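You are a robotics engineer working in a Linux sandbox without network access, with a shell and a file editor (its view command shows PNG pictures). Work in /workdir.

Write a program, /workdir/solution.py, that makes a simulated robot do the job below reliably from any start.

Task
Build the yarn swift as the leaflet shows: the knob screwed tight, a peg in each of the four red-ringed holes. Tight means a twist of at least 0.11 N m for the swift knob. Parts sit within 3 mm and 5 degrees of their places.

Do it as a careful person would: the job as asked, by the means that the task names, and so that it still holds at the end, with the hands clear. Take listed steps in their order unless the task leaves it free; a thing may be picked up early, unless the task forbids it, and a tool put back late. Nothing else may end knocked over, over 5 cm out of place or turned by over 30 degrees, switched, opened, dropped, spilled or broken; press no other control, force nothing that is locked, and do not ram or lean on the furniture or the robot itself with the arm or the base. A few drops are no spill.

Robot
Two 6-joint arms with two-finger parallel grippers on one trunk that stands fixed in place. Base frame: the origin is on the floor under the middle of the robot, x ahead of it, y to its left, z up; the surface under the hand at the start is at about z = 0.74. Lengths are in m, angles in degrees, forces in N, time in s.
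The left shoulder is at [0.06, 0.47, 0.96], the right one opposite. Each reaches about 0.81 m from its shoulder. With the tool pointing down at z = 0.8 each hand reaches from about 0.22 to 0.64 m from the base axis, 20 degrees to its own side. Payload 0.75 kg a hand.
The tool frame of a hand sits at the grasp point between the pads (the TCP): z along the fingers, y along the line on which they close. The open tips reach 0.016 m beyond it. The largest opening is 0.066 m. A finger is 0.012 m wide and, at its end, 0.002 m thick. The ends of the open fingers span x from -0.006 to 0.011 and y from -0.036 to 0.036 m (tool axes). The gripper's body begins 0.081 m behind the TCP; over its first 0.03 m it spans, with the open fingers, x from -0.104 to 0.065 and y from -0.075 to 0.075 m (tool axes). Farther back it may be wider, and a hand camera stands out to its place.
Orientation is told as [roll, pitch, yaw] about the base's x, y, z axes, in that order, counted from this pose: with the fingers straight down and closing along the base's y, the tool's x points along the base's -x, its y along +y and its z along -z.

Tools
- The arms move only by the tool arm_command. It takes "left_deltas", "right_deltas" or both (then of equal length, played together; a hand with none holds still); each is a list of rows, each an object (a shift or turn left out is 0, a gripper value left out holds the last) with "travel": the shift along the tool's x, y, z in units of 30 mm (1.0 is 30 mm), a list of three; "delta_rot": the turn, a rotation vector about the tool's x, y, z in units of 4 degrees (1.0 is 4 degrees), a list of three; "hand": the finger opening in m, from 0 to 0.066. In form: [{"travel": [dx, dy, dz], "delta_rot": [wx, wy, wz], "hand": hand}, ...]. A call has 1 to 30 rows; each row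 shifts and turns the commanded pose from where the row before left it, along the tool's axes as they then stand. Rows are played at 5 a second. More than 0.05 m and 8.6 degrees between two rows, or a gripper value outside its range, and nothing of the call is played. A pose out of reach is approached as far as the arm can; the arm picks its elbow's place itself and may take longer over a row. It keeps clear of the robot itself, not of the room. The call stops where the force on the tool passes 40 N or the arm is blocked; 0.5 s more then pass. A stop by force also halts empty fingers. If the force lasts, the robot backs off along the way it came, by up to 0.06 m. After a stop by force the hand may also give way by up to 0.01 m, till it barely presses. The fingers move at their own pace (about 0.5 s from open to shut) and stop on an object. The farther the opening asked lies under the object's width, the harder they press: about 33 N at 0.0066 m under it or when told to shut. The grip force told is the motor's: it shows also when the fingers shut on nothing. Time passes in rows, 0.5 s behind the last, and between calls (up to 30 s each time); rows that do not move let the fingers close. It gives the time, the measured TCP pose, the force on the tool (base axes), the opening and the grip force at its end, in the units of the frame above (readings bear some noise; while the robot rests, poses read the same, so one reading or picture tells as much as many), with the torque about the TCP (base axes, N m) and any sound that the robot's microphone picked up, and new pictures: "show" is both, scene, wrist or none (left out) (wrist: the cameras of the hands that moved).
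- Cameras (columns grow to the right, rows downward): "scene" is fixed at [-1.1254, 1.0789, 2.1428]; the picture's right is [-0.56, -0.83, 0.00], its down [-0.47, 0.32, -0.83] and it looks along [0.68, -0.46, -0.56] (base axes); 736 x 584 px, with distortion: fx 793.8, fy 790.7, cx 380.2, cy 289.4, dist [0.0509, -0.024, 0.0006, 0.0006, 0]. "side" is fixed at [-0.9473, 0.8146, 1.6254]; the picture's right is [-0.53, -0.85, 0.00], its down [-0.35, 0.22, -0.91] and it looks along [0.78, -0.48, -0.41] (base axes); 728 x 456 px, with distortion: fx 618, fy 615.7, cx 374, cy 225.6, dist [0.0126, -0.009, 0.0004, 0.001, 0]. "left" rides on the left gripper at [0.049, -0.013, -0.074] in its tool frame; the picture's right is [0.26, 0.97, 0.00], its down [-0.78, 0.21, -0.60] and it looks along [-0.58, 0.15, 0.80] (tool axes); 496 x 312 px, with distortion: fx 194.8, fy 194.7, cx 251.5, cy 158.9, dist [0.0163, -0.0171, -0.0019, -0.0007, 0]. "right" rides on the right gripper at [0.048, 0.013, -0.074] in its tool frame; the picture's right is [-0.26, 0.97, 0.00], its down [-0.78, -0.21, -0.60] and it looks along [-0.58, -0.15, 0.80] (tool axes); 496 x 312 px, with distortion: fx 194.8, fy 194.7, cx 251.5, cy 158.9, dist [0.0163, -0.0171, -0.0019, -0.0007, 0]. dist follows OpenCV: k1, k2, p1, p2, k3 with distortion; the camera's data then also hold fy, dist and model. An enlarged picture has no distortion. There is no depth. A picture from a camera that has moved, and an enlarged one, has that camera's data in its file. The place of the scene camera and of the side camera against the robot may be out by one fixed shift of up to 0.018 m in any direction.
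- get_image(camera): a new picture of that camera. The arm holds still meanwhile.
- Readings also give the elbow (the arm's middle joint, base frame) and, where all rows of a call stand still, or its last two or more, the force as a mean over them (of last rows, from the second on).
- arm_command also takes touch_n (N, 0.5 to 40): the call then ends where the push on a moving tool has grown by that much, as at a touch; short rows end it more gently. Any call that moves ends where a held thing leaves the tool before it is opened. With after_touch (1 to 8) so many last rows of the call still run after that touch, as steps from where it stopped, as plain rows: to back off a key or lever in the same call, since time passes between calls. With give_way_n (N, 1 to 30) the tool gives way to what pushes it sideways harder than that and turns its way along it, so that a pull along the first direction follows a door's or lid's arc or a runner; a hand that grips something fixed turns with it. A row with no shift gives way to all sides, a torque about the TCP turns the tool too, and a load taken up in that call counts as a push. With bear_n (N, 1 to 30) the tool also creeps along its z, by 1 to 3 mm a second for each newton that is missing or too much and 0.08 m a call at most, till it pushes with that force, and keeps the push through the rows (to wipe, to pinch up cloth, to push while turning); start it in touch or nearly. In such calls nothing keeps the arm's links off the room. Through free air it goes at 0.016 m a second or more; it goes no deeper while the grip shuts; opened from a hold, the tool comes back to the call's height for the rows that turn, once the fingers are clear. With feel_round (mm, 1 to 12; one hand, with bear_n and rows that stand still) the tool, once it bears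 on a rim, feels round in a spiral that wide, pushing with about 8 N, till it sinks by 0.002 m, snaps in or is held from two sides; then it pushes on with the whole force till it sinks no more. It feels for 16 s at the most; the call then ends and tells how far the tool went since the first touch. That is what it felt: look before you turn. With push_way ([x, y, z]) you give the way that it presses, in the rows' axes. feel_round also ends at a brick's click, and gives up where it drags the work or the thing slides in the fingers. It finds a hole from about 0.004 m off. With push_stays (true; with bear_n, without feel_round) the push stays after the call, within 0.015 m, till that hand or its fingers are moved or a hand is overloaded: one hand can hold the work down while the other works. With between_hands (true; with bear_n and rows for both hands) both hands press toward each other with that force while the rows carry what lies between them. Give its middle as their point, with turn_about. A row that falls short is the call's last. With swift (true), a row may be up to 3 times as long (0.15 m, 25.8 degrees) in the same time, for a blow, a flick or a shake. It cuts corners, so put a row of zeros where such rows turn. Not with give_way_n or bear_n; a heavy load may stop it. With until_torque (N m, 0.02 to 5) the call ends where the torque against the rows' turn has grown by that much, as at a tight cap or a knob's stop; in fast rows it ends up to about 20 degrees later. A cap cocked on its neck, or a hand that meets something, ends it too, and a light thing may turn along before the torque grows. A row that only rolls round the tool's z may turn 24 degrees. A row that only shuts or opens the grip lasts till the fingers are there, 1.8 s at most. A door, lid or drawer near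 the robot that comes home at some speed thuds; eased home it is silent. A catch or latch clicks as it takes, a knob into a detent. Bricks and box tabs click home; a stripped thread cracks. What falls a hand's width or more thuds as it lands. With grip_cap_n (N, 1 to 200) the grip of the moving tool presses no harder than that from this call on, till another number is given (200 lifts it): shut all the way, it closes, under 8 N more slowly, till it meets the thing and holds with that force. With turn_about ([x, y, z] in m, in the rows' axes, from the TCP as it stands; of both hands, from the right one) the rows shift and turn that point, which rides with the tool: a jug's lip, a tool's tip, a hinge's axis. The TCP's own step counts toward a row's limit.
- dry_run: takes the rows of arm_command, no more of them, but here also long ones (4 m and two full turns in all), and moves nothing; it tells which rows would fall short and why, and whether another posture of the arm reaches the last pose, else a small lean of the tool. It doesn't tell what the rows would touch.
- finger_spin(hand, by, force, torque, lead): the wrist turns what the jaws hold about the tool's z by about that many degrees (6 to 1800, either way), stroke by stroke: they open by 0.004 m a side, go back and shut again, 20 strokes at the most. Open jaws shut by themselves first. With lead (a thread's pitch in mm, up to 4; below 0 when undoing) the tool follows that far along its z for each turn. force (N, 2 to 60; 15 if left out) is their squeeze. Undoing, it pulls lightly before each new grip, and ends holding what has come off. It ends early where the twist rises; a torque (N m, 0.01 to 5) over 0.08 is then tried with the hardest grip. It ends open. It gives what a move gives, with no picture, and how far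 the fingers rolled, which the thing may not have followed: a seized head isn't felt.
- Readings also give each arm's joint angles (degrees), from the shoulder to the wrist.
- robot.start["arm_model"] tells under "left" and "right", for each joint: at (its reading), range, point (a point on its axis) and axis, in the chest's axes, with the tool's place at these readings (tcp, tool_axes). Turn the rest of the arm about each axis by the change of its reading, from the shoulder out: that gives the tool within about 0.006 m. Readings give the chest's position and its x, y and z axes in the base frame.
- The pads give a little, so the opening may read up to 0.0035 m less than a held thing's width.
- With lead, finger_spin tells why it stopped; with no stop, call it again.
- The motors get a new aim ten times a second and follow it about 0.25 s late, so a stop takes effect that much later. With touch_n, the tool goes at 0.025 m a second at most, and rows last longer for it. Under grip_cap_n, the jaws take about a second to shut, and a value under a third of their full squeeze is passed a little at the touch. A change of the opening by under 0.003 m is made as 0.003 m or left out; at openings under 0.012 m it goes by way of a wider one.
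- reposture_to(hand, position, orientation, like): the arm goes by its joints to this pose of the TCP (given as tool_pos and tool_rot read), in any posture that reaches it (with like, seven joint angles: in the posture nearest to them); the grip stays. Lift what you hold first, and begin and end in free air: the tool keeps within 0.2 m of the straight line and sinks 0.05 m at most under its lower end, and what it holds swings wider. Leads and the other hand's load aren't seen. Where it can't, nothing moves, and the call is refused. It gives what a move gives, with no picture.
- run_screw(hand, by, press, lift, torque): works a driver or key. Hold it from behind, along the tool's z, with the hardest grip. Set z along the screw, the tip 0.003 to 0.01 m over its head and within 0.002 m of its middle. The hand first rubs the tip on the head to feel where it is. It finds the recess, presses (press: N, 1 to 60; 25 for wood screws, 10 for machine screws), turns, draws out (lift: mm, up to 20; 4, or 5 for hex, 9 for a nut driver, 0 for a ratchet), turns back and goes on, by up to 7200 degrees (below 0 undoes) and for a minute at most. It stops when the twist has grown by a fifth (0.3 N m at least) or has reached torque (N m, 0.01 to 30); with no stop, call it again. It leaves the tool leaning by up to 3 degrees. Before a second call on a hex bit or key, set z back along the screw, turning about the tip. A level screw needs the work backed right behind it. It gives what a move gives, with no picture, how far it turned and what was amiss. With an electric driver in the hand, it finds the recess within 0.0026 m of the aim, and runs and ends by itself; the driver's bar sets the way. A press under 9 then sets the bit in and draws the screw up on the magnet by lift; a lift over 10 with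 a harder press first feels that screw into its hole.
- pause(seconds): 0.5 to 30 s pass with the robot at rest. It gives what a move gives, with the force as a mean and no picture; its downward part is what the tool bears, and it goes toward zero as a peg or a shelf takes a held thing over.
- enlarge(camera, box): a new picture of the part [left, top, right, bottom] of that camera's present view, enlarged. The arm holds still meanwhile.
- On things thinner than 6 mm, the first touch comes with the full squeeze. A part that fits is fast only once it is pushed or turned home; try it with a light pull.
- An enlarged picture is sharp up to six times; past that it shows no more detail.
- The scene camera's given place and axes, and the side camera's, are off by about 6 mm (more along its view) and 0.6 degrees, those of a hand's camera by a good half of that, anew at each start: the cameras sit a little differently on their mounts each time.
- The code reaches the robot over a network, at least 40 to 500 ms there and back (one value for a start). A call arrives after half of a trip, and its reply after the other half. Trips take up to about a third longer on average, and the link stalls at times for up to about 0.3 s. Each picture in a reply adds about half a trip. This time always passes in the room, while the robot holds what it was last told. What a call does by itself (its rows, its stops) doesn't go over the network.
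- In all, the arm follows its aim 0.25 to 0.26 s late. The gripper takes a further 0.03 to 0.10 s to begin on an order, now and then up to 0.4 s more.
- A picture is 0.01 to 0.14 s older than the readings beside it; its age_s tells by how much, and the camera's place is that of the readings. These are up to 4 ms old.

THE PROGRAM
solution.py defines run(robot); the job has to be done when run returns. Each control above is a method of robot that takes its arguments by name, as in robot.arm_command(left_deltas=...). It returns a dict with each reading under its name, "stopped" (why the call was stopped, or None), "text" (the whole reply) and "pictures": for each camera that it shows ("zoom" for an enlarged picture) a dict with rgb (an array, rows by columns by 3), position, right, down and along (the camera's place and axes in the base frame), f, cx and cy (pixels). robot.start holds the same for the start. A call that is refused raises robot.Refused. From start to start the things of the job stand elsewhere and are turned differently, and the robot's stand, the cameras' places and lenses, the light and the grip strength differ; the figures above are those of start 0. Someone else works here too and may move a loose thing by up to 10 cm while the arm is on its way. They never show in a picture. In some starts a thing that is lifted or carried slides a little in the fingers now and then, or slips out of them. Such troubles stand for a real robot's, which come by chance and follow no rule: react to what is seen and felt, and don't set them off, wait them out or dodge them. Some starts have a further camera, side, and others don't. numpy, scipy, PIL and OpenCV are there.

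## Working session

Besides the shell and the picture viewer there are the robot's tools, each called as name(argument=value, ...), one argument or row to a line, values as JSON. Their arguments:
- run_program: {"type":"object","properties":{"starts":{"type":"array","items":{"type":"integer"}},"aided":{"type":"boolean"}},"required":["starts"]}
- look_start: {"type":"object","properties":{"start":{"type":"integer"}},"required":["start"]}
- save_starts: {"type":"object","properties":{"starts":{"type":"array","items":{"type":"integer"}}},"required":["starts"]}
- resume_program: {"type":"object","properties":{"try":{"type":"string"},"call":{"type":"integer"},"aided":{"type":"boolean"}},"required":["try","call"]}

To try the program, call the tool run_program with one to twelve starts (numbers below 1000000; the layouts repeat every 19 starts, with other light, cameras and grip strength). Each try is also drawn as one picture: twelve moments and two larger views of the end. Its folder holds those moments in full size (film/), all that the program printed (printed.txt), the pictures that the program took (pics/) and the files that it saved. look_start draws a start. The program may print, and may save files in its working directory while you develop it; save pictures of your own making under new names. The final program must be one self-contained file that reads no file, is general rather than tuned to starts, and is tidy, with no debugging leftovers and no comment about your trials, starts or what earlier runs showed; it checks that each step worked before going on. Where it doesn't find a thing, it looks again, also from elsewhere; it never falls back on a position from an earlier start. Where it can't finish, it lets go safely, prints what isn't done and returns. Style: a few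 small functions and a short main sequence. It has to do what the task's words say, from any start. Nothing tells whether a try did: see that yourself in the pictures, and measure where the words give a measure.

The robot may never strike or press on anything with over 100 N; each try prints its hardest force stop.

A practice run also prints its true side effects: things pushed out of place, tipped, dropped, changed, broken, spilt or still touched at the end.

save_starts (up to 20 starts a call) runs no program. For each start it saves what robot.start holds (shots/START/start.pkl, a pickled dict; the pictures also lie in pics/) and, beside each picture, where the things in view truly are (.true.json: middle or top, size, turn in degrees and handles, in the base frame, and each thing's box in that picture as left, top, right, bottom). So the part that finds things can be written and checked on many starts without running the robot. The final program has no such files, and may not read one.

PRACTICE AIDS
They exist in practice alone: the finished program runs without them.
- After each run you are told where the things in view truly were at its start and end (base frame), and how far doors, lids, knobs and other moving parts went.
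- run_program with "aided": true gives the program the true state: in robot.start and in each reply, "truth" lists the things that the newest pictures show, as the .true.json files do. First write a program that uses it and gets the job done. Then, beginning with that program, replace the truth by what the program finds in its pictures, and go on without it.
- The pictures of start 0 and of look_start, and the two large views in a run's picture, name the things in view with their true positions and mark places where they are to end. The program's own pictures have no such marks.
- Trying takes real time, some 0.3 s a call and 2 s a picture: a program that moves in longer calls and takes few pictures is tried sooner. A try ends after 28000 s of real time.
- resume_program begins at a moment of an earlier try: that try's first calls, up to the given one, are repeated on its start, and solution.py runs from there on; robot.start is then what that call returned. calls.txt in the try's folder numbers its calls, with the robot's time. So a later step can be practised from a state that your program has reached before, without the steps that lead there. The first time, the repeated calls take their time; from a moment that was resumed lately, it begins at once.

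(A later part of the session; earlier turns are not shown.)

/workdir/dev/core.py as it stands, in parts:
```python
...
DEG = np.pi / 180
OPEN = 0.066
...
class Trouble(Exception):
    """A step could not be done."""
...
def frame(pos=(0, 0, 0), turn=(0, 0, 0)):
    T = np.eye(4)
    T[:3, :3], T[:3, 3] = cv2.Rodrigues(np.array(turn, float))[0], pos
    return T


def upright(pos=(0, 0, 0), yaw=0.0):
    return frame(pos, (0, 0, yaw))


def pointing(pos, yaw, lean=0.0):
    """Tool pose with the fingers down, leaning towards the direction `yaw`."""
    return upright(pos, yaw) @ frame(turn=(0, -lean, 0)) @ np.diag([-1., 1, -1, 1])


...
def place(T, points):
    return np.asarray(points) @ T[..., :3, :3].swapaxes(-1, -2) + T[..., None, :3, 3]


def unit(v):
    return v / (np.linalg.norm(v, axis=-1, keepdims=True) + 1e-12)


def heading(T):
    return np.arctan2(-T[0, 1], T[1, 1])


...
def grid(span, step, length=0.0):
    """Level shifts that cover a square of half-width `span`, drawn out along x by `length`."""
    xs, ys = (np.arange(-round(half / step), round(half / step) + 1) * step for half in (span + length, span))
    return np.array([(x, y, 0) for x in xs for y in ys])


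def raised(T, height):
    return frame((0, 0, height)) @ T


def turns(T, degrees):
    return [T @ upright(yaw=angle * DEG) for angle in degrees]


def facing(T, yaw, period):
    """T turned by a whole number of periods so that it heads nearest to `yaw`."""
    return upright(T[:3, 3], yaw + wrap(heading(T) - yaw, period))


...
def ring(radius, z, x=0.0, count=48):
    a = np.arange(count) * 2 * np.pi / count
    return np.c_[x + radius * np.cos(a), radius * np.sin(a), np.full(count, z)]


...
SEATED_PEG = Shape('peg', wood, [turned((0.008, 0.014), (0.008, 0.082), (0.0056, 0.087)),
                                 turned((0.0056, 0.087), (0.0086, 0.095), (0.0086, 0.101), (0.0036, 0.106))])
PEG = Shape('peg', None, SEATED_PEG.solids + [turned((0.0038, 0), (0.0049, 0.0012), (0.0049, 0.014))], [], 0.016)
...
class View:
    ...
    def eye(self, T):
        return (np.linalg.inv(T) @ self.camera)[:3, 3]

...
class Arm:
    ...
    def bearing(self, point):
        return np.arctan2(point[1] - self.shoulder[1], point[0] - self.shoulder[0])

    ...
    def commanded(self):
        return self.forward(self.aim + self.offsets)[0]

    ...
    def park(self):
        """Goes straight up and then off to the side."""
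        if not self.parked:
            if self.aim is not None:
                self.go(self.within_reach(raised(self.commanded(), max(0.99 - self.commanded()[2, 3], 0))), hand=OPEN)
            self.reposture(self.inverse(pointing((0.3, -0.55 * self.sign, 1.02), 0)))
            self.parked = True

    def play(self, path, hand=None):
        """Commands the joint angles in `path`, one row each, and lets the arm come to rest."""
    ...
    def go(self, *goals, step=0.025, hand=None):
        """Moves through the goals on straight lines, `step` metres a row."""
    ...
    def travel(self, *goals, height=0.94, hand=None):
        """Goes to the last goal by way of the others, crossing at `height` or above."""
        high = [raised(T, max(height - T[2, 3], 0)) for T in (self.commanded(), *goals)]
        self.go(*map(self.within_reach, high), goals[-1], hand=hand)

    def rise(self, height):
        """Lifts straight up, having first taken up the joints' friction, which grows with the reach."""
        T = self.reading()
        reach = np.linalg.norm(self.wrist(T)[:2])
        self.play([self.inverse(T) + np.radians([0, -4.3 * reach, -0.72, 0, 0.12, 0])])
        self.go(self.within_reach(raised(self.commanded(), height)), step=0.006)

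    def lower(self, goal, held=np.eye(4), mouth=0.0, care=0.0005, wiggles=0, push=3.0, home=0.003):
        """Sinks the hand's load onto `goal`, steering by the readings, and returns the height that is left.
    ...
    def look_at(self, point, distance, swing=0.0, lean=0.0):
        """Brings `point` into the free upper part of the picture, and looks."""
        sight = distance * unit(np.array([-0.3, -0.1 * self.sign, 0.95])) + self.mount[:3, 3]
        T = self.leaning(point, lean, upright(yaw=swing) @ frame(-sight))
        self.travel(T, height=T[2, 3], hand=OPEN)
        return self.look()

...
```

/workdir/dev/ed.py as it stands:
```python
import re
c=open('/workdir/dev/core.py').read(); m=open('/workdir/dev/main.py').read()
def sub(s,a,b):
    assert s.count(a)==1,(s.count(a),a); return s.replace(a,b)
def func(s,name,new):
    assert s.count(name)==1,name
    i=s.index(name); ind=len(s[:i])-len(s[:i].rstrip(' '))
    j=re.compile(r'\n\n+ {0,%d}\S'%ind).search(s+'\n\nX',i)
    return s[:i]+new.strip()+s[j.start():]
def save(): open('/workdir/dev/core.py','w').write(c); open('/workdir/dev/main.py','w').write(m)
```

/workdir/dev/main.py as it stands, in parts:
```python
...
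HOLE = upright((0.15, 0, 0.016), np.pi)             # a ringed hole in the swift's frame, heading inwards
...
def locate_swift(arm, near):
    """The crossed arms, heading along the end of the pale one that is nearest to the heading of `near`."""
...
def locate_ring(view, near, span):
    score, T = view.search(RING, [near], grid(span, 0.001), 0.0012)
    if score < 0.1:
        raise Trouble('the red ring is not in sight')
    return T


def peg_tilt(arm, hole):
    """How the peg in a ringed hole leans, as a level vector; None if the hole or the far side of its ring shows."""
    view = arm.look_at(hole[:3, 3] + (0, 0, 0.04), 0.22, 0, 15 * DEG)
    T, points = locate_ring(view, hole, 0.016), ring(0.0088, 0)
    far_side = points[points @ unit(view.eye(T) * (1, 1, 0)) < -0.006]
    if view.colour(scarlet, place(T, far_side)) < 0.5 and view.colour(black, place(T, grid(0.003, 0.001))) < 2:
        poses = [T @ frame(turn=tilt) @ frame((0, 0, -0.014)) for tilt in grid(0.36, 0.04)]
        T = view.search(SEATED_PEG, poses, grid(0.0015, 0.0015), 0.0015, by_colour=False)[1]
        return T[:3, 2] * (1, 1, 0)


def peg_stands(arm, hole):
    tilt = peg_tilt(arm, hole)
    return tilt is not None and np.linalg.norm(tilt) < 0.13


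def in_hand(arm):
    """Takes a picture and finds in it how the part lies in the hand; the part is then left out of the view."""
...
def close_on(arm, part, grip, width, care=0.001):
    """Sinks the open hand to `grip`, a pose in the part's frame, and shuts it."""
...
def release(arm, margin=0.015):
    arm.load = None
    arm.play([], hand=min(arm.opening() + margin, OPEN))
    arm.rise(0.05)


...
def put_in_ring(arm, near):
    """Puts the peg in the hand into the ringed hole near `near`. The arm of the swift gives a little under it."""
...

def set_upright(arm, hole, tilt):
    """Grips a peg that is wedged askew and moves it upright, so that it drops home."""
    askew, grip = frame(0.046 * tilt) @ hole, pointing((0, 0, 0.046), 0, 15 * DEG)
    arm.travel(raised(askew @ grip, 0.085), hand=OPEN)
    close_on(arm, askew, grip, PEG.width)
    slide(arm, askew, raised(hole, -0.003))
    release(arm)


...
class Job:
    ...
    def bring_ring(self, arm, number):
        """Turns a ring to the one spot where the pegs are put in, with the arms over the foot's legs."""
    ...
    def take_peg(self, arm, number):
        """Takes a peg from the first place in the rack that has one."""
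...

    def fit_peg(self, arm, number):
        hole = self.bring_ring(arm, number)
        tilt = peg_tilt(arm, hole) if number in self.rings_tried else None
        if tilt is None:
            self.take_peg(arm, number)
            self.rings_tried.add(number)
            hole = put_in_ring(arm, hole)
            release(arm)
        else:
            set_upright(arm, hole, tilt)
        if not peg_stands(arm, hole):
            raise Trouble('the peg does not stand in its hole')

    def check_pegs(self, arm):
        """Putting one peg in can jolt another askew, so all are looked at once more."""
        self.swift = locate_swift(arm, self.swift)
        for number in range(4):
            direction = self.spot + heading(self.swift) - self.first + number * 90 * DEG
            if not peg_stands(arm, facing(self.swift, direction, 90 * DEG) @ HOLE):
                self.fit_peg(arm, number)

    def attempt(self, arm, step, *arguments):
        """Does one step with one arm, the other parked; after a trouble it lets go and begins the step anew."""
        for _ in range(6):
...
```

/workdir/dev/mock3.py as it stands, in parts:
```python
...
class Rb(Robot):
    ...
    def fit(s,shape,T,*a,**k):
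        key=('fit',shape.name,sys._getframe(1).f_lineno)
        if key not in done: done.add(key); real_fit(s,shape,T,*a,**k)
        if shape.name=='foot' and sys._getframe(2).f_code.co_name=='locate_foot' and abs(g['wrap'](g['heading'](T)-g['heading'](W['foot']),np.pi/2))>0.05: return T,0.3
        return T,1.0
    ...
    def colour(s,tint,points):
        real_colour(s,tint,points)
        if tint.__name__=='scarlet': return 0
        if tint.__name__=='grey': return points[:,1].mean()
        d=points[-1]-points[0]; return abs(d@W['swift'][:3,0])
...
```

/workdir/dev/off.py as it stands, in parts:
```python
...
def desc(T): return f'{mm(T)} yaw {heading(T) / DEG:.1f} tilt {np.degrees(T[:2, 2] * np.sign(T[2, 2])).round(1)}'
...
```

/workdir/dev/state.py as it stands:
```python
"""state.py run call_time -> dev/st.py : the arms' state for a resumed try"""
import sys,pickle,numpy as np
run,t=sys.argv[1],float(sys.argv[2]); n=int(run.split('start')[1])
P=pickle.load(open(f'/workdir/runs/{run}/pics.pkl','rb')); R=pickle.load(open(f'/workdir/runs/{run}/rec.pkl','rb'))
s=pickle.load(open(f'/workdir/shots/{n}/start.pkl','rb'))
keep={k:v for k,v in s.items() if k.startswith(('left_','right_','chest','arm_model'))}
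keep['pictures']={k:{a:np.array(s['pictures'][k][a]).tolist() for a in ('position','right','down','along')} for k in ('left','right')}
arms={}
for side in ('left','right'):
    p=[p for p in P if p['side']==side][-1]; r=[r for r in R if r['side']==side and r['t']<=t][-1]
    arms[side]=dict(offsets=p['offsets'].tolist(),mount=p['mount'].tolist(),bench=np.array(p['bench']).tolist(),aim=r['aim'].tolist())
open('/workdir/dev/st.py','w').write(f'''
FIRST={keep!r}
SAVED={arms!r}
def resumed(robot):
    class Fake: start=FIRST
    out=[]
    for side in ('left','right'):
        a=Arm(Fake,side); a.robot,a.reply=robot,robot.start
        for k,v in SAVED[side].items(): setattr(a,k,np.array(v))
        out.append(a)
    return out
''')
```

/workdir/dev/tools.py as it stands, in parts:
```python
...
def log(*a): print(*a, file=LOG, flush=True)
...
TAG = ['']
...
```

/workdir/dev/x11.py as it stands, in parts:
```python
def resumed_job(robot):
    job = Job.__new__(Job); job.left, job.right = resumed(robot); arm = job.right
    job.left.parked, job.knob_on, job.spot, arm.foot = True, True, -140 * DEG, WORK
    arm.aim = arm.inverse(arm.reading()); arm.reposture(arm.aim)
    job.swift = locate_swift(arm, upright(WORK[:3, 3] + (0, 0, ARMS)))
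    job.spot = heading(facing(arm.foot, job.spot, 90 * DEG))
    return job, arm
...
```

```bash
cd /workdir && cat > /tmp/e1.py <<'EOF'
exec(open('/workdir/dev/ed.py').read())
m=func(m,'def peg_tilt(','''
def inspect_hole(arm, hole):
    """Whether a ringed hole is 'empty', or the peg in it 'askew' or 'upright'."""
    view = arm.look_at(hole[:3, 3] + (0, 0, 0.05), 0.22, 0, 25 * DEG)
    T, points = locate_ring(view, hole, 0.016), ring(0.0088, 0)
    far_side = points[points @ unit(view.eye(T) * (1, 1, 0)) < -0.006]
    if view.colour(scarlet, place(T, far_side)) > 0.5 or view.colour(black, place(T, grid(0.003, 0.001))) > 2:
        return 'empty'
    share = view.fit(SEATED_PEG, raised(T, -0.014), (0.001, 0.001, 0.002, 0.02, 0.02, 0.001), (4, 3, 2, 2))[1]
    return 'upright' if share > 0.42 else 'askew'
''')
m=sub(m,'''def peg_stands(arm, hole):
    tilt = peg_tilt(arm, hole)
    return tilt is not None and np.linalg.norm(tilt) < 0.13


''','')
m=func(m,'def set_upright(','''
def settle_peg(arm, hole):
    """Tells how the peg in a hole stands. One that is wedged askew is first nudged upright, so that it drops home."""
    state, grip = inspect_hole(arm, hole), pointing((0.003, 0, 0.04), 0)
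    if state != 'askew':
        return state
    for T in turns(facing(hole, arm.bearing(hole[:3, 3]) - 45 * DEG, 90 * DEG), (0, 90)):
        arm.travel(raised(T @ grip, 0.085), hand=OPEN)
        arm.lower(T, np.linalg.inv(grip), mouth=0.03, care=0.001)
        arm.play([], hand=PEG.width + 0.004)
        release(arm, OPEN)
    return inspect_hole(arm, hole)
''')
m=func(m,'def fit_peg(','''
    def fit_peg(self, arm, number):
        hole = self.bring_ring(arm, number)
        if number not in self.rings_tried or settle_peg(arm, hole) == 'empty':
            self.take_peg(arm, number)
            self.rings_tried.add(number)
            hole = put_in_ring(arm, hole)
            release(arm)
            if settle_peg(arm, hole) == 'empty':
                raise Trouble('the peg is not in its hole')
''')
m=func(m,'def check_pegs(','''
    def check_pegs(self, arm):
        """Putting one peg in can jolt another askew, so all are looked at once more."""
        self.swift = locate_swift(arm, self.swift)
        for number in range(4):
            direction = self.spot + heading(self.swift) - self.first + number * 90 * DEG
            if inspect_hole(arm, facing(self.swift, direction, 90 * DEG) @ HOLE) != 'upright':
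                if settle_peg(arm, self.bring_ring(arm, number)) != 'upright':
                    raise Trouble('a peg does not stand upright in its hole')
''')
save()
s=open('/workdir/dev/logs.py').read()
s=sub(s,'''("return T[:3, 2] * (1, 1, 0)","log('TILT', T[:2, 2]); PICS[-1]['held'] = (PEG.name, T, T)"),''','''("return 'upright' if share","log('UPRIGHT', round(share, 2)); PICS[-1]['held'] = (SEATED_PEG.name, raised(T, -0.014), raised(T, -0.014))"),''')
open('/workdir/dev/logs.py','w').write(s)
EOF
python3 /tmp/e1.py && sed -i "s/if tint.__name__=='scarlet': return 0/if tint.__name__ in('scarlet','black'): return 0/" dev/mock3.py && python3 dev/logs.py 3000 && timeout 500 python3 dev/mock3.py 0 17 | grep -v slow; sed -n '/def settle_peg/,/def let_go/p' dev/main.py; cat runs/042_start77/log.txt | cut -c1-170 | grep -v '^   ' | head -40
cat > dev/x13.py <<'EOF'

def run(robot):
    TAG[0] = 'check'; job, arm = resumed_job(robot)
    for k in range(4):
        hole = job.swift @ upright(yaw=k * 90 * DEG) @ HOLE
        print(k, desc(hole), settle_peg(arm, hole))
    arm.park()
EOF
python3 dev/state.py 034_start77 1266; python3 dev/logs.py 3000 st x11 x13
```

```text
0 ok 719 calls 19.1 s
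17 ok 718 calls 19.4 s
def settle_peg(arm, hole):
    """Tells how the peg in a hole stands. One that is wedged askew is first nudged upright, so that it drops home."""
    state, grip = inspect_hole(arm, hole), pointing((0.003, 0, 0.04), 0)
    if state != 'askew':
        return state
    for T in turns(facing(hole, arm.bearing(hole[:3, 3]) - 45 * DEG, 90 * DEG), (0, 90)):
        arm.travel(raised(T @ grip, 0.085), hand=OPEN)
        arm.lower(T, np.linalg.inv(grip), mouth=0.03, care=0.001)
        arm.play([], hand=PEG.width + 0.004)
        release(arm, OPEN)
    return inspect_hole(arm, hole)


def let_go(arm):
lying swift 0.55 [419.6 -29.3 781.9] yaw 87.4 tilt [0.1 0.2]
foot at 0.63 0.61 [419.6 -29.  740. ] yaw 178.6 tilt [0. 0.] [0.  0.3 0. ]
ring 0.34 [569.5 -39.1 797.9] yaw 177.4 tilt [0. 0.]
[501.8 -79.5 959.8] yaw 40.5 tilt [-17.8 -15.2]
ring 0.35 [569.5 -40.1 797.9] yaw 177.4 tilt [0. 0.]
[486.6 -92.2 929.5] yaw 40.3 tilt [-23.5 -19.9]
ring 0.55 [426.4 119.6 797.9] yaw -92.6 tilt [0. 0.]
[371.3  58.2 956.2] yaw 58.2 tilt [-12.4 -19.8]
ring 0.61 [426.4 119.6 797.9] yaw -92.6 tilt [0. 0.]
[363.   42.6 927. ] yaw 58.4 tilt [-16. -26.]
ring 0.35 [269.8 -18.4 797.9] yaw -2.6 tilt [0. 0.]
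[226.1 -87.8 955.7] yaw 64.7 tilt [-10. -21.]
ring 0.34 [269.8 -18.4 797.9] yaw -2.6 tilt [0. 0.]
[ 217.1 -108.   941.3] yaw 64.7 tilt [-13.5 -28.5]
ring 0.51 [ 410.8 -181.1  797.9] yaw 87.4 tilt [0. 0.]
[ 340.3 -222.2  959.1] yaw 39.8 tilt [-18.1 -15. ]
ring 0.58 [ 410.8 -181.1  797.9] yaw 87.4 tilt [0. 0.]
[ 328.5 -234.6  942.7] yaw 39.4 tilt [-24.3 -20. ]
END 31
```

resume_program(
  try="034_start77",
  call=767,
)

```text
start 77: the program crashed; ended at 1279 s after 7 calls; force stops 0; side effects: none; picture: runs/043_start77/film.png
truly, at the start (base frame, m): swift foot middle [0.507, 0.117, 0.775], turned -79.0 degrees; bearing collar middle [0.531, -0.304, 0.756], turned -66.0 degrees; pale swift arm middle [0.551, 0.409, 0.754], turned 6.0 degrees; dark swift arm middle [0.545, 0.475, 0.754], turned 6.0 degrees; yarn peg middle [0.392, -0.366, 0.803], turned -86.0 degrees; yarn peg middle [0.452, -0.361, 0.803], turned -86.0 degrees; yarn peg middle [0.511, -0.357, 0.803], turned -86.0 degrees; yarn peg middle [0.571, -0.353, 0.803], turned -86.0 degrees; swift knob middle [0.529, -0.174, 0.751], turned 52.0 degrees; peg tray middle [0.479, -0.324, 0.752], turned -86.0 degrees
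truly, at the end (base frame, m): swift foot middle [0.418, -0.032, 0.775], turned -92.0 degrees; bearing collar middle [0.419, -0.032, 0.772], turned 145.0 degrees; pale swift arm middle [0.419, -0.031, 0.79], turned -4.0 degrees; dark swift arm middle [0.419, -0.031, 0.79], turned -93.0 degrees; yarn peg middle [0.411, -0.181, 0.837], turned -58.0 degrees; yarn peg middle [0.568, -0.041, 0.837], turned 29.0 degrees; yarn peg middle [0.418, 0.118, 0.843], turned 121.0 degrees; yarn peg middle [0.269, -0.021, 0.837], turned -175.0 degrees; swift knob middle [0.418, -0.032, 0.811], turned 13.0 degrees; pink napkin middle [0.405, 0.781, 0.76], its own corners [[0.402, 0.769, 0.74], [0.391, 0.727, 0.741], [0.465, 0.724, 0.741], [0.428, 0.856, 0.741]], 20% lying open; long tray middle [0.548, 0.442, 0.745], turned -84.0 degrees; yellow napkin middle [0.595, 0.738, 0.754], its own corners [[0.655, 0.829, 0.752], [0.606, 0.774, 0.741], [0.524, 0.628, 0.742], [0.568, 0.803, 0.741]], 29% lying open
0 [569.5 -36.  797.9] yaw 177.4 tilt [0. 0.] upright
Traceback (most recent call last):
  File "solution.py", line 1187, in run
    try: _run(robot); log('END', round(time.time() - T0))
         ~~~~^^^^^^^
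  File "solution.py", line 1183, in run
    print(k, desc(hole), settle_peg(arm, hole))
                         ~~~~~~~~~~^^^^^^^^^^^
  File "solution.py", line 952, in settle_peg
    arm.travel(raised(T @ grip, 0.085), hand=OPEN)
    ~~~~~~~~~~^^^^^^^^^^^^^^^^^^^^^^^^^^^^^^^^^^^^
  File "solution.py", line 458, in travel
    self.go(*map(self.within_reach, high), goals[-1], hand=hand)
    ~~~~~~~^^^^^^^^^^^^^^^^^^^^^^^^^^^^^^^^^^^^^^^^^^^^^^^^^^^^^
  File "solution.py", line 439, in go
    q0, q1 = path[-1], self.inverse(goal) - self.offsets
                       ~~~~~~~~~~~~^^^^^^
  File "solution.py", line 350, in inverse
    raise Trouble(f'the {self.side} arm cannot reach {np.round(T[:3, 3], 2)}')
<run_path>.Trouble: the right arm cannot reach [0.43 0.12 0.92]
```

```bash
cd /workdir && cat > dev/x14.py <<'EOF'

def run(robot):
    TAG[0] = 'check'; job, arm = resumed_job(robot)
    hole = facing(job.swift, job.spot, 90 * DEG) @ HOLE
    for way, up, tilt in ((0, 0.008, 16), (90, 0.008, 16), (200, 0.009, 18), (300, 0.007, 14)):
        T = upright(hole[:3, 3], arm.bearing(hole[:3, 3])); grip = pointing((0, 0, 0.046), 0)
        arm.travel(raised(T @ grip, 0.085), hand=0.04)
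        close_on(arm, T, grip, PEG.width)
        arm.rise(up - 0.002)
        now = arm.commanded(); pivot = frame(hole[:3, 3])
        axis = np.array([np.cos(way * DEG), np.sin(way * DEG), 0])
        arm.go(pivot @ frame(turn=axis * tilt * DEG) @ np.linalg.inv(pivot) @ now, step=0.005)
        arm.play([], hand=0.05); arm.rise(0.07)
        log('FAKED', way)
        print(way, settle_peg(arm, hole))
    arm.park()
EOF
python3 dev/logs.py 3000 st x11 x14
```

```text
(no output)
```

resume_program(
  try="034_start77",
  call=767,
)

```text
start 77: the program crashed; ended at 1411 s after 101 calls; force stops 0; side effects: swift peg3 on the floor; picture: runs/044_start77/film.png
truly, at the start (base frame, m): swift foot middle [0.507, 0.117, 0.775], turned -79.0 degrees; bearing collar middle [0.531, -0.304, 0.756], turned -66.0 degrees; pale swift arm middle [0.551, 0.409, 0.754], turned 6.0 degrees; dark swift arm middle [0.545, 0.475, 0.754], turned 6.0 degrees; yarn peg middle [0.392, -0.366, 0.803], turned -86.0 degrees; yarn peg middle [0.452, -0.361, 0.803], turned -86.0 degrees; yarn peg middle [0.511, -0.357, 0.803], turned -86.0 degrees; yarn peg middle [0.571, -0.353, 0.803], turned -86.0 degrees; swift knob middle [0.529, -0.174, 0.751], turned 52.0 degrees; peg tray middle [0.479, -0.324, 0.752], turned -86.0 degrees
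truly, at the end (base frame, m): swift foot middle [0.418, -0.032, 0.775], turned -92.0 degrees; bearing collar middle [0.419, -0.032, 0.772], turned 143.0 degrees; pale swift arm middle [0.419, -0.031, 0.79], turned -28.0 degrees; dark swift arm middle [0.419, -0.031, 0.79], turned -117.0 degrees; yarn peg middle [0.35, -0.165, 0.837], turned -83.0 degrees; yarn peg middle [0.551, -0.101, 0.837], turned 5.0 degrees; yarn peg middle [0.488, 0.102, 0.837], turned 96.0 degrees; yarn peg middle [1.012, 1.246, 0.008], turned 26.0 degrees; swift knob middle [0.418, -0.032, 0.811], turned 12.0 degrees; pink napkin middle [0.405, 0.781, 0.76], its own corners [[0.402, 0.769, 0.74], [0.391, 0.727, 0.741], [0.465, 0.724, 0.741], [0.428, 0.856, 0.741]], 20% lying open; long tray middle [0.548, 0.442, 0.745], turned -84.0 degrees; peg tray middle [0.483, -0.324, 0.752], turned -86.0 degrees; yellow napkin middle [0.595, 0.738, 0.754], its own corners [[0.655, 0.829, 0.752], [0.606, 0.774, 0.741], [0.524, 0.628, 0.742], [0.568, 0.803, 0.741]], 29% lying open
Traceback (most recent call last):
  File "solution.py", line 1196, in run
    try: _run(robot); log('END', round(time.time() - T0))
         ~~~~^^^^^^^
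  File "solution.py", line 1192, in run
    print(way, settle_peg(arm, hole))
               ~~~~~~~~~~^^^^^^^^^^^
  File "solution.py", line 956, in settle_peg
    return inspect_hole(arm, hole)
  File "solution.py", line 701, in inspect_hole
    T, points = locate_ring(view, hole, 0.016), ring(0.0088, 0)
                ~~~~~~~~~~~^^^^^^^^^^^^^^^^^^^
  File "solution.py", line 694, in locate_ring
    raise Trouble('the red ring is not in sight')
<run_path>.Trouble: the red ring is not in sight
```

```bash
cd /workdir && cut -c1-190 runs/044_start77/log.txt | head -130
```

```text
   r 22 1272.3 at [ 361.3  -69.3 1015.3] yaw 50.5 tilt [-1.2 -1.3] lag [-0.9 -1.6 -7.8] [ 0.  -0.5 -0.7  0.1 -0.1 -0.1] F [-5.0, -6.2, -3.1] open 0.0655  
lying swift 0.52 [419.6 -29.2 781.9] yaw 87.4 tilt [0.1 0.2]
foot at 0.61 0.62 [419.6 -29.1 740. ] yaw 178.6 tilt [0. 0.] [0.  0.1 0. ]
   r 8 1276.2 at [268.5 -23.9 924.9] yaw 64.8 tilt [0.4 0.8] lag [-1.3 -1.5 -4.1] [-0.1 -0.4 -0.1 -0.  -0.3 -0.2] F [0.5, 0.3, 2.6] open 0.0396  
   r 1 1277.4 at [269.  -22.5 913.5] yaw 64.9 tilt [0.2 0.4] lag [-1.7 -1.2 -3.4] [-0.1 -0.4 -0.1 -0.  -0.4 -0.2] F [0.5, 1.8, 2.8] open 0.0396  
   r 1 1278.6 at [269.5 -22.5 901.1] yaw 64.9 tilt [-0.   0.2] lag [-1.8 -1.4 -3.9] [-0.2 -0.3 -0.3  0.1 -0.1 -0.2] F [0.7, 0.7, 1.4] open 0.0396  
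   r 1 1279.8 at [269.3 -22.6 890. ] yaw 65.0 tilt [-0.   0.2] lag [-2.2 -1.6 -3.6] [-0.2 -0.3 -0.2  0.1 -0.2 -0.2] F [1.2, 0.2, 1.9] open 0.0396  
   r 1 1280.9 at [269.9 -21.  882. ] yaw 65.0 tilt [-0.   0.1] lag [-1.9 -0.1 -3.1] [-0.2 -0.5  0.3  0.2 -0.5 -0.2] F [0.3, -0.1, 2.0] open 0.0396  
   r 1 1282.1 at [270.6 -23.3 875.1] yaw 64.9 tilt [0.2 0.1] lag [-1.  -1.4 -3.5] [-0.  -0.5  0.1 -0.  -0.5  0.1] F [0.6, 0.5, 2.4] open 0.0396  
   r 1 1283.3 at [270.7 -23.1 870.8] yaw 64.9 tilt [0.2 0.1] lag [-0.4 -1.8 -3. ] [ 0.1 -0.5  0.2 -0.1 -0.6  0.2] F [0.7, 0.8, 1.7] open 0.0396  
   r 1 1284.5 at [270.2 -22.  866.1] yaw 65.0 tilt [-0.1 -0.1] lag [-0.3 -1.2 -4. ] [ 0.  -0.5  0.1  0.1 -0.2  0.2] F [-0.2, 0.1, 2.1] open 0.0396  
   r 1 1285.6 at [269.7 -22.9 864.2] yaw 64.9 tilt [-0.1 -0.1] lag [-0.4 -1.8 -3.3] [ 0.  -0.3 -0.1  0.1 -0.1  0.2] F [0.6, 1.0, 2.8] open 0.0396  
   r 1 1286.8 at [269.8 -22.6 862.4] yaw 64.9 tilt [-0.1 -0.1] lag [-0.3 -1.8 -3.1] [ 0.  -0.3 -0.2  0.1 -0.1  0.2] F [0.3, 1.1, 2.5] open 0.0396  
   r 1 1288.0 at [268.7 -23.1 859.9] yaw 64.8 tilt [ 0.1 -0.1] lag [-1.3 -2.4 -3.6] [ 0.  -0.1 -0.5 -0.1  0.1  0.2] F [0.7, -0.5, 1.6] open 0.0396  
   r 1 1289.1 at [268.7 -23.9 856.5] yaw 64.8 tilt [0.2 0.4] lag [-2.4 -3.8 -7. ] [-0.  -0.4 -0.7 -0.   0.1  0.1] F [-2.4, -6.6, -0.2] open 0.0396  
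   r 1 1290.3 at [269.3 -22.5 856.6] yaw 64.8 tilt [0.2 0.3] lag [-2.7 -3.8 -6.9] [-0.1 -0.4 -0.7 -0.1 -0.   0.1] F [-3.6, -6.9, -0.4] open 0.0396  
   r 1 1291.5 at [269.7 -21.2 853.5] yaw 64.9 tilt [0.1 0.1] lag [-2.7 -2.6 -7.9] [-0.1 -0.7 -0.4 -0.1  0.   0.1] F [2.5, 3.4, 1.4] open 0.0396  
   r 1 1292.6 at [269.8 -21.2 853.4] yaw 64.9 tilt [0.1 0.1] lag [-2.6 -2.6 -6. ] [-0.1 -0.5 -0.3 -0.1 -0.2  0.1] F [-0.3, 0.8, 1.9] open 0.0396  
   r 1 1293.8 at [271.  -20.7 852.7] yaw 64.9 tilt [-0.  -0.2] lag [-1.4 -2.1 -4.7] [-0.  -0.4 -0.2 -0.1 -0.1  0.2] F [1.4, 1.6, 1.9] open 0.0396  
   r 1 1295.0 at [271.2 -20.3 851.6] yaw 64.9 tilt [-0.1 -0.3] lag [-1.2 -1.7 -3.9] [-0.  -0.3 -0.3 -0.1 -0.   0.2] F [0.1, -0.9, 2.3] open 0.0396  
   r 1 1296.2 at [271.2 -20.4 851.1] yaw 64.9 tilt [-0.1 -0.2] lag [-1.2 -1.8 -2.4] [-0.  -0.2 -0.1 -0.1 -0.4  0.2] F [0.7, -0.4, 2.6] open 0.0396  
   r 1 1297.3 at [271.1 -20.5 848.3] yaw 64.9 tilt [-0.1 -0.2] lag [-1.3 -1.9 -3.2] [-0.  -0.3 -0.2 -0.1 -0.2  0.2] F [0.2, 0.3, 2.7] open 0.0396  
   r 1 1298.5 at [271.2 -20.3 845.2] yaw 64.9 tilt [-0.1 -0.2] lag [-1.2 -1.6 -4.3] [-0.  -0.4 -0.1 -0.1 -0.1  0.2] F [0.3, 0.6, 1.7] open 0.0396  
   r 1 1299.7 at [271.  -20.7 844.2] yaw 64.9 tilt [-0.  -0.2] lag [-1.4 -2.  -3.3] [-0.  -0.3 -0.1 -0.1 -0.4  0.2] F [-0.5, 1.4, 1.7] open 0.0396  
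   r 0 1300.8 at [270.4 -21.1 841.9] yaw 65.0 tilt [0.  0.2] lag [-2.  -2.4 -5.6] [-0.1 -0.6 -0.1  0.  -0.4  0.2] F [-1.0, -1.7, 1.0] open 0.0147  
   r 1 1302.0 at [270.4 -20.8 843.2] yaw 65.0 tilt [0.  0.2] lag [ -3.2  -6.6 -20.9] [-0.  -2.1 -0.6  0.  -0.1 -0. ] F [-0.2, 0.6, -3.0] open 0.0147  
   r 2 1303.4 at [270.4 -20.9 849. ] yaw 65.0 tilt [0.  0.2] lag [ -3.3  -6.7 -21. ] [-0.  -2.  -0.7  0.  -0.  -0. ] F [1.2, 1.5, -3.8] open 0.0147  
   r 36 1312.2 at [268.4 -38.2 853.5] yaw 65.7 tilt [ -0.1 -15.9] lag [ -5.3  -3.8 -16.1] [-0.4 -1.7 -0.2  0.4 -0.4 -0.6] F [2.4, 5.3, -1.8] open 0.0147  
   r 0 1313.3 at [269.2 -38.  853.7] yaw 65.8 tilt [ -0.4 -16.2] lag [ -4.5  -3.6 -15.8] [-0.4 -1.6 -0.4  0.4  0.  -0.5] F [3.4, 6.2, -1.2] open 0.0496  
   r 1 1314.5 at [268.1 -37.8 854.7] yaw 65.7 tilt [ -0.3 -16.1] lag [ -4.5  -6.  -18.4] [-0.1 -1.7 -0.7  0.1 -0.1 -0.2] F [2.1, 2.5, -2.3] open 0.0496  
   r 12 1317.9 at [268.8 -37.3 924.3] yaw 65.7 tilt [ -0.5 -16.2] lag [ -3.7  -5.5 -18.9] [-0.1 -1.3 -1.3  0.2  0.3 -0.3] F [1.1, 1.0, -3.1] open 0.0496  
FAKED 0
   r 8 1320.5 at [225.1 -91.4 955.6] yaw 65.0 tilt [ -9.3 -20.6] lag [ -1.9  -2.8 -10.3] [ 0.1 -1.  -0.4 -0.6 -0.4  0.5] F [2.9, 6.0, 0.2] open 0.0657  
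ring 0.41 [269.8 -20.4 797.9] yaw -2.6 tilt [0. 0.]
hole 0.0 0.74
UPRIGHT 0.27
   r 17 1325.0 at [268.6 -24.4 919.5] yaw -2.0 tilt [0.2 0.6] lag [-4.2 -1.9 -3.4] [-0.4  0.1 -0.8  0.   0.1  0.2] F [0.3, 0.7, 2.2] open 0.0657  
   r 1 1326.2 at [273.1 -22.5 908. ] yaw -2.7 tilt [0.  0.1] lag [-2.7 -1.4 -3. ] [-0.2  0.1 -0.7  0.1  0.3 -0.1] F [0.1, 0.6, 2.3] open 0.0657  
   r 1 1327.4 at [273.5 -22.4 900.5] yaw -2.7 tilt [0. 0.] lag [-2.1 -1.3 -0.5] [-0.2  0.2 -0.4  0.  -0.1 -0. ] F [0.7, 2.1, 6.9] open 0.0658  
   r 1 1328.6 at [276.  -23.9 897.4] yaw -3.1 tilt [-0.2 -0.3] lag [ 1.  -2.6  4.6] [ 0.2  0.7 -0.2  0.1 -0.4 -0.2] F [1.2, -1.4, 13.0] open 0.066  
   r 1 1329.7 at [271.3 -22.5 883.1] yaw -2.6 tilt [0.2 0.4] lag [-1.4 -2.1 -2.3] [-0.1 -0.1 -0.3  0.1 -0.2 -0.2] F [0.2, 0.5, 2.3] open 0.0657  
   r 1 1330.9 at [271.5 -21.9 877.8] yaw -2.6 tilt [0.2 0.6] lag [-2.2 -1.5 -3.8] [-0.2 -0.5  0.   0.2 -0.5 -0.4] F [-0.3, -0.7, 1.9] open 0.0657  
   r 1 1332.1 at [271.3 -22.2 875.1] yaw -2.6 tilt [0.2 0.4] lag [-3.4 -1.5 -4. ] [-0.3 -0.4 -0.1  0.1 -0.5 -0.5] F [0.5, 2.5, 3.2] open 0.0657  
   r 1 1333.3 at [272.3 -22.5 873.8] yaw -2.5 tilt [0.1 0.2] lag [-3.7 -1.6 -5.3] [-0.3 -0.5 -0.3  0.1 -0.3 -0.4] F [0.9, 2.1, 2.3] open 0.0657  
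   r 1 1334.4 at [273.5 -22.8 873. ] yaw -2.5 tilt [0.1 0.1] lag [-2.9 -1.8 -4.2] [-0.2 -0.4 -0.1  0.  -0.5 -0.2] F [1.2, 1.6, 1.3] open 0.0657  
   r 1 1335.6 at [273.5 -22.5 872. ] yaw -2.5 tilt [ 0.  -0.1] lag [-2.4 -1.7 -3.2] [-0.2 -0.3 -0.1  0.  -0.4 -0.1] F [0.4, 0.8, 2.5] open 0.0657  
   r 1 1336.8 at [273.3 -23.  869.2] yaw -2.5 tilt [0.1 0. ] lag [-2.1 -2.1 -4. ] [-0.1 -0.4 -0.1 -0.1 -0.4  0.1] F [0.9, 0.7, 1.9] open 0.0657  
   r 1 1338.0 at [273.4 -22.8 867.4] yaw -2.5 tilt [0.1 0. ] lag [-1.6 -2.2 -3.8] [-0.  -0.4 -0.  -0.1 -0.5  0.2] F [0.7, 0.2, 1.8] open 0.0657  
   r 1 1339.1 at [273.5 -22.6 865.7] yaw -2.5 tilt [0.1 0. ] lag [-1.6 -2.  -3.5] [-0.  -0.4  0.1 -0.1 -0.6  0.2] F [-0.2, 0.6, 1.4] open 0.0657  
   r 1 1340.3 at [273.1 -23.1 863.7] yaw -2.5 tilt [ 0.1 -0. ] lag [-2.  -2.5 -3.5] [-0.  -0.3 -0.1 -0.2 -0.5  0.2] F [0.7, 0.5, 1.7] open 0.0657  
   r 1 1341.5 at [273.1 -22.6 862.2] yaw -2.5 tilt [ 0.  -0.1] lag [-1.9 -2.  -3. ] [-0.1 -0.3 -0.1 -0.1 -0.5  0.2] F [0.1, -1.0, 2.0] open 0.0657  
   r 1 1342.6 at [272.7 -23.2 859.6] yaw -2.4 tilt [ 0.1 -0. ] lag [-2.3 -2.6 -3.6] [-0.  -0.3 -0.2 -0.2 -0.5  0.2] F [-0.5, -0.3, 2.3] open 0.0657  
   r 1 1343.8 at [273.  -22.9 858. ] yaw -2.4 tilt [ 0.1 -0.1] lag [-2.  -2.3 -3.2] [-0.  -0.3 -0.2 -0.2 -0.4  0.3] F [0.1, 1.0, 2.7] open 0.0657  
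   r 1 1345.0 at [272.6 -23.2 855.8] yaw -2.4 tilt [ 0.1 -0. ] lag [-2.4 -2.6 -3.3] [-0.1 -0.3 -0.2 -0.2 -0.5  0.2] F [0.5, 0.8, 2.0] open 0.0657  
   r 1 1346.2 at [272.5 -23.7 853.3] yaw -2.5 tilt [ 0.2 -0. ] lag [-2.5 -3.1 -3.8] [-0.  -0.2 -0.4 -0.2 -0.4  0.1] F [0.5, 0.8, 2.2] open 0.0657  
   r 1 1347.3 at [272.6 -23.5 851.1] yaw -2.5 tilt [0.2 0.1] lag [-2.4 -2.9 -4. ] [-0.1 -0.3 -0.2 -0.1 -0.5  0.1] F [-0.4, -1.5, 0.7] open 0.0657  
   r 1 1348.5 at [272.6 -23.1 849.6] yaw -2.5 tilt [0.2 0.1] lag [-2.4 -2.5 -3.5] [-0.1 -0.4 -0.1 -0.1 -0.6  0.1] F [0.6, -0.9, 2.4] open 0.0657  
   r 1 1349.7 at [272.8 -22.8 847.6] yaw -2.5 tilt [ 0.2 -0.1] lag [-2.3 -2.2 -3.6] [-0.  -0.3 -0.2 -0.2 -0.4  0.2] F [0.4, 1.1, 2.5] open 0.0657  
   r 1 1350.8 at [272.8 -22.7 845.1] yaw -2.5 tilt [ 0.2 -0. ] lag [-2.3 -2.1 -4.1] [-0.1 -0.4 -0.1 -0.2 -0.5  0.2] F [1.1, 0.6, 1.9] open 0.0657  
   r 1 1352.0 at [272.  -23.8 843.4] yaw -2.5 tilt [0.2 0.1] lag [-3.  -3.2 -3.8] [-0.1 -0.2 -0.4 -0.1 -0.5  0.1] F [0.1, 0.4, 2.0] open 0.0657  
   r 1 1353.2 at [272.2 -23.5 841.7] yaw -2.5 tilt [ 0.2 -0. ] lag [-2.8 -2.9 -3.5] [-0.1 -0.2 -0.3 -0.2 -0.4  0.2] F [-1.1, 0.2, 1.4] open 0.0657  
   r 1 1354.4 at [272.  -23.  839.7] yaw -2.4 tilt [-0.1 -0.2] lag [-3.  -2.4 -3.5] [-0.2 -0.1 -0.6  0.  -0.   0. ] F [0.7, -0.1, 2.3] open 0.0657  
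   r 1 1355.5 at [272.2 -22.7 838.3] yaw -2.4 tilt [-0.1 -0.3] lag [-2.8 -2.1 -2.8] [-0.2 -0.1 -0.5 -0.  -0.   0.1] F [0.9, 0.7, 2.9] open 0.0657  
   r 0 1356.7 at [272.1 -23.3 836.7] yaw -2.4 tilt [-0.1 -0.1] lag [-2.9 -2.7 -4.4] [-0.2 -0.2 -0.6  0.1  0.   0. ] F [-0.5, -2.8, 0.5] open 0.0203  
   r 0 1358.1 at [271.3 -23.1 836.1] yaw -2.4 tilt [ 0.2 -0.1] lag [-3.7 -2.5 -5.1] [-0.2 -0.3 -0.5 -0.2 -0.1  0.2] F [-2.4, -3.9, 1.3] open 0.066  
   r 1 1359.2 at [271.  -22.6 839.7] yaw -2.4 tilt [ 0.  -0.5] lag [ -3.7  -6.6 -18.4] [-0.  -1.6 -0.9 -0.1  0.2 -0. ] F [2.7, 4.6, -2.8] open 0.066  
   r 9 1362.0 at [270.9 -21.9 887.5] yaw -2.4 tilt [ 0.1 -0.3] lag [ -3.8  -5.9 -20.6] [-0.1 -1.6 -1.3 -0.   0.4 -0.1] F [0.4, 1.3, -3.8] open 0.066  
   r 17 1366.4 at [266.5 -21.7 919.1] yaw 87.2 tilt [0.3 0.6] lag [-3.4 -2.3 -3.8] [-0.2  0.1 -0.9  0.   0.2 -0.5] F [1.3, 1.5, 2.4] open 0.066  
   r 1 1367.6 at [267.9 -19.1 909.5] yaw 87.3 tilt [0.1 0.5] lag [-4.4 -1.4 -1.4] [-0.4  0.  -0.3  0.1 -0.5 -0.7] F [0.8, 0.2, 2.5] open 0.066  
   r 1 1368.8 at [269.9 -19.6 897.1] yaw 87.8 tilt [0.1 0.2] lag [-3.8 -1.8 -3.5] [-0.3 -0.  -0.6  0.  -0.  -0.1] F [0.3, 1.6, 2.3] open 0.066  
   r 1 1370.0 at [269.7 -18.8 890.4] yaw 87.8 tilt [0.2 0.1] lag [-4.  -1.1 -2.9] [-0.3 -0.2 -0.3 -0.1 -0.3  0.1] F [0.8, 0.4, 2.8] open 0.066  
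   r 1 1371.1 at [270.4 -19.3 885.1] yaw 87.5 tilt [ 0.  -0.1] lag [-3.6 -1.2 -2.5] [-0.3 -0.  -0.4 -0.1 -0.1 -0. ] F [-0.1, 0.9, 1.3] open 0.066  
   r 1 1372.3 at [269.8 -20.2 880.7] yaw 87.5 tilt [ 0. -0.] lag [-3.8 -1.9 -2.6] [-0.3  0.1 -0.6 -0.1 -0.   0. ] F [0.1, -0.8, 2.1] open 0.066  
   r 1 1373.5 at [269.8 -20.1 877.2] yaw 87.5 tilt [-0.1 -0.1] lag [-3.9 -2.4 -3. ] [-0.3  0.2 -1.  -0.1  0.3  0.1] F [0.3, 0.6, 2.8] open 0.066  
   r 1 1374.7 at [269.7 -20.2 874.2] yaw 87.4 tilt [0.1 0.2] lag [-4.  -3.  -3.7] [-0.3  0.1 -0.9 -0.   0.1  0. ] F [-0.7, -1.2, 1.9] open 0.066  
   r 1 1375.8 at [269.6 -20.3 871.9] yaw 87.4 tilt [0.2 0.3] lag [-4.3 -3.7 -3.9] [-0.2  0.1 -0.9 -0.1 -0.1  0. ] F [-0.3, -2.6, 1.9] open 0.066  
   r 1 1377.0 at [269.7 -20.3 869.6] yaw 87.4 tilt [0.2 0.5] lag [-4.5 -4.6 -6.3] [-0.2 -0.1 -1.1 -0.  -0.1  0. ] F [-3.0, -5.8, 1.4] open 0.066  
   r 1 1378.2 at [270.5 -19.  869.7] yaw 87.4 tilt [0.2 0.3] lag [-4.  -4.4 -6.2] [-0.2 -0.2 -0.9 -0.1 -0.2  0.1] F [-3.3, -5.9, 0.5] open 0.066  
   r 1 1379.3 at [271.2 -17.1 868.3] yaw 87.3 tilt [-0.1 -0.2] lag [-2.9 -2.2 -5.6] [-0.2 -0.4 -0.5 -0.1 -0.  -0. ] F [0.7, 1.9, 1.7] open 0.066  
   r 1 1380.5 at [269.8 -20.1 864.2] yaw 87.3 tilt [0.1 0.3] lag [-3.3 -3.2 -9.7] [-0.2 -0.7 -0.6 -0.   0.1 -0.1] F [2.1, 4.6, 0.1] open 0.066  
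   r 1 1381.7 at [269.8 -20.  864.2] yaw 87.3 tilt [0.1 0.2] lag [-3.3 -3.1 -7.7] [-0.2 -0.6 -0.6 -0.  -0.1 -0.1] F [1.0, 1.7, 0.7] open 0.066  
   r 1 1382.9 at [269.8 -19.8 862.6] yaw 87.3 tilt [ 0. -0.] lag [-3.2 -3.  -7.3] [-0.1 -0.5 -0.7 -0.1  0.1 -0. ] F [1.3, 2.9, 0.8] open 0.066  
   r 1 1384.0 at [270.  -19.4 861.9] yaw 87.3 tilt [-0.1 -0.2] lag [-3.  -2.6 -5.9] [-0.2 -0.3 -0.7 -0.1  0.2 -0. ] F [0.5, 2.8, 1.2] open 0.066  
   r 1 1385.2 at [270.1 -19.3 861.2] yaw 87.3 tilt [-0.2 -0.3] lag [-2.9 -2.5 -4.6] [-0.2 -0.1 -0.7 -0.   0.2 -0.1] F [1.3, 2.4, 2.3] open 0.066  
   r 1 1386.4 at [270.  -18.7 860.5] yaw 87.4 tilt [-0.2 -0.5] lag [-3.1 -1.9 -3.3] [-0.2 -0.  -0.7 -0.1  0.2 -0. ] F [0.2, 0.7, 2.3] open 0.066  
   r 1 1387.5 at [269.8 -19.  858.2] yaw 87.5 tilt [-0.2 -0.5] lag [-3.3 -2.2 -3.6] [-0.2  0.  -0.8 -0.1  0.3  0.1] F [0.2, 1.1, 2.0] open 0.066  
   r 1 1388.7 at [269.7 -18.8 856.8] yaw 87.5 tilt [-0.3 -0.5] lag [-3.4 -2.  -3.1] [-0.2  0.1 -0.8 -0.   0.2 -0. ] F [0.9, 0.2, 1.9] open 0.066  
   r 1 1389.9 at [269.9 -18.6 854.2] yaw 87.5 tilt [-0.3 -0.5] lag [-3.2 -1.8 -3.7] [-0.2 -0.  -0.7 -0.   0.3 -0. ] F [0.0, 1.8, 2.4] open 0.066  
   r 1 1391.1 at [269.4 -19.2 852.1] yaw 87.5 tilt [-0.2 -0.5] lag [-3.7 -2.4 -3.8] [-0.2  0.1 -0.9 -0.1  0.4  0.1] F [-0.3, -1.0, 2.1] open 0.066  
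   r 1 1392.2 at [269.3 -19.  850.5] yaw 87.5 tilt [-0.3 -0.5] lag [-3.7 -2.2 -3.4] [-0.3  0.1 -0.9 -0.   0.3 -0. ] F [1.0, 0.8, 1.8] open 0.066  
   r 1 1393.4 at [269.1 -19.3 847.4] yaw 87.5 tilt [-0.2 -0.3] lag [-3.9 -2.5 -4.5] [-0.3 -0.1 -0.8 -0.1  0.2 -0. ] F [-1.1, -0.2, 1.3] open 0.066  
   r 1 1394.5 at [269.4 -18.8 846.4] yaw 87.5 tilt [-0.2 -0.4] lag [-3.6 -2.  -3.5] [-0.2 -0.  -0.6 -0.1  0.1  0. ] F [-0.2, 0.5, 3.2] open 0.066  
   r 1 1395.7 at [269.5 -18.8 844.7] yaw 87.5 tilt [-0.2 -0.5] lag [-3.5 -2.  -3.2] [-0.2  0.  -0.7 -0.1  0.2  0.1] F [0.9, -0.3, 2.2] open 0.066  
   r 1 1396.9 at [269.5 -19.  842.7] yaw 87.5 tilt [-0.2 -0.5] lag [-3.6 -2.1 -3.2] [-0.2  0.1 -0.8 -0.1  0.2  0.1] F [0.1, 0.7, 2.2] open 0.066  
   r 1 1398.1 at [269.5 -18.9 840.9] yaw 87.5 tilt [-0.3 -0.5] lag [-3.6 -2.  -2.9] [-0.3  0.1 -0.8 -0.   0.2  0. ] F [0.4, -0.3, 1.8] open 0.066  
   r 1 1399.2 at [269.6 -18.6 838.8] yaw 87.5 tilt [-0.3 -0.5] lag [-3.5 -1.7 -3. ] [-0.3  0.  -0.7 -0.   0.2  0. ] F [0.0, 1.0, 2.9] open 0.066  
   r 1 1400.4 at [269.3 -18.5 837.3] yaw 87.5 tilt [-0.3 -0.5] lag [-3.8 -1.6 -2.5] [-0.3  0.1 -0.6 -0.   0.1 -0. ] F [0.0, 1.3, 1.2] open 0.066  
   r 0 1401.6 at [269.2 -19.2 836. ] yaw 87.4 tilt [-0.1 -0.3] lag [-3.9 -2.3 -3.8] [-0.3 -0.1 -0.7 -0.1  0.1 -0.1] F [-0.4, -0.2, 1.9] open 0.0203  
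   r 0 1402.8 at [269.4 -19.7 835.3] yaw 87.5 tilt [-0.2 -0.2] lag [-3.7 -2.8 -4.5] [-0.3 -0.1 -0.8  0.1  0.1 -0. ] F [-0.6, -2.3, 1.7] open 0.066  
   r 1 1403.9 at [268.7 -18.5 840.2] yaw 87.4 tilt [-0.4 -0.7] lag [ -4.   -5.9 -17.3] [-0.1 -1.5 -0.8 -0.1  0.1 -0.2] F [3.1, 6.7, -2.5] open 0.066  
   r 9 1406.7 at [268.8 -17.7 886.4] yaw 87.4 tilt [-0.2 -0.4] lag [ -3.8  -5.2 -21.1] [-0.1 -1.8 -1.  -0.1  0.3 -0.2] F [-0.2, 0.6, -3.5] open 0.066  
   r 14 1410.5 at [224.7 -90.5 955.7] yaw 64.9 tilt [ -9.6 -20.5] lag [ -2.3  -2.  -10.2] [-0.2 -1.1 -0.3 -0.1 -0.3 -0.2] F [2.7, 5.7, -0.1] open 0.066  
ring 0.0 [253.8 -38.4 797.9] yaw -2.6 tilt [0. 0.]
```

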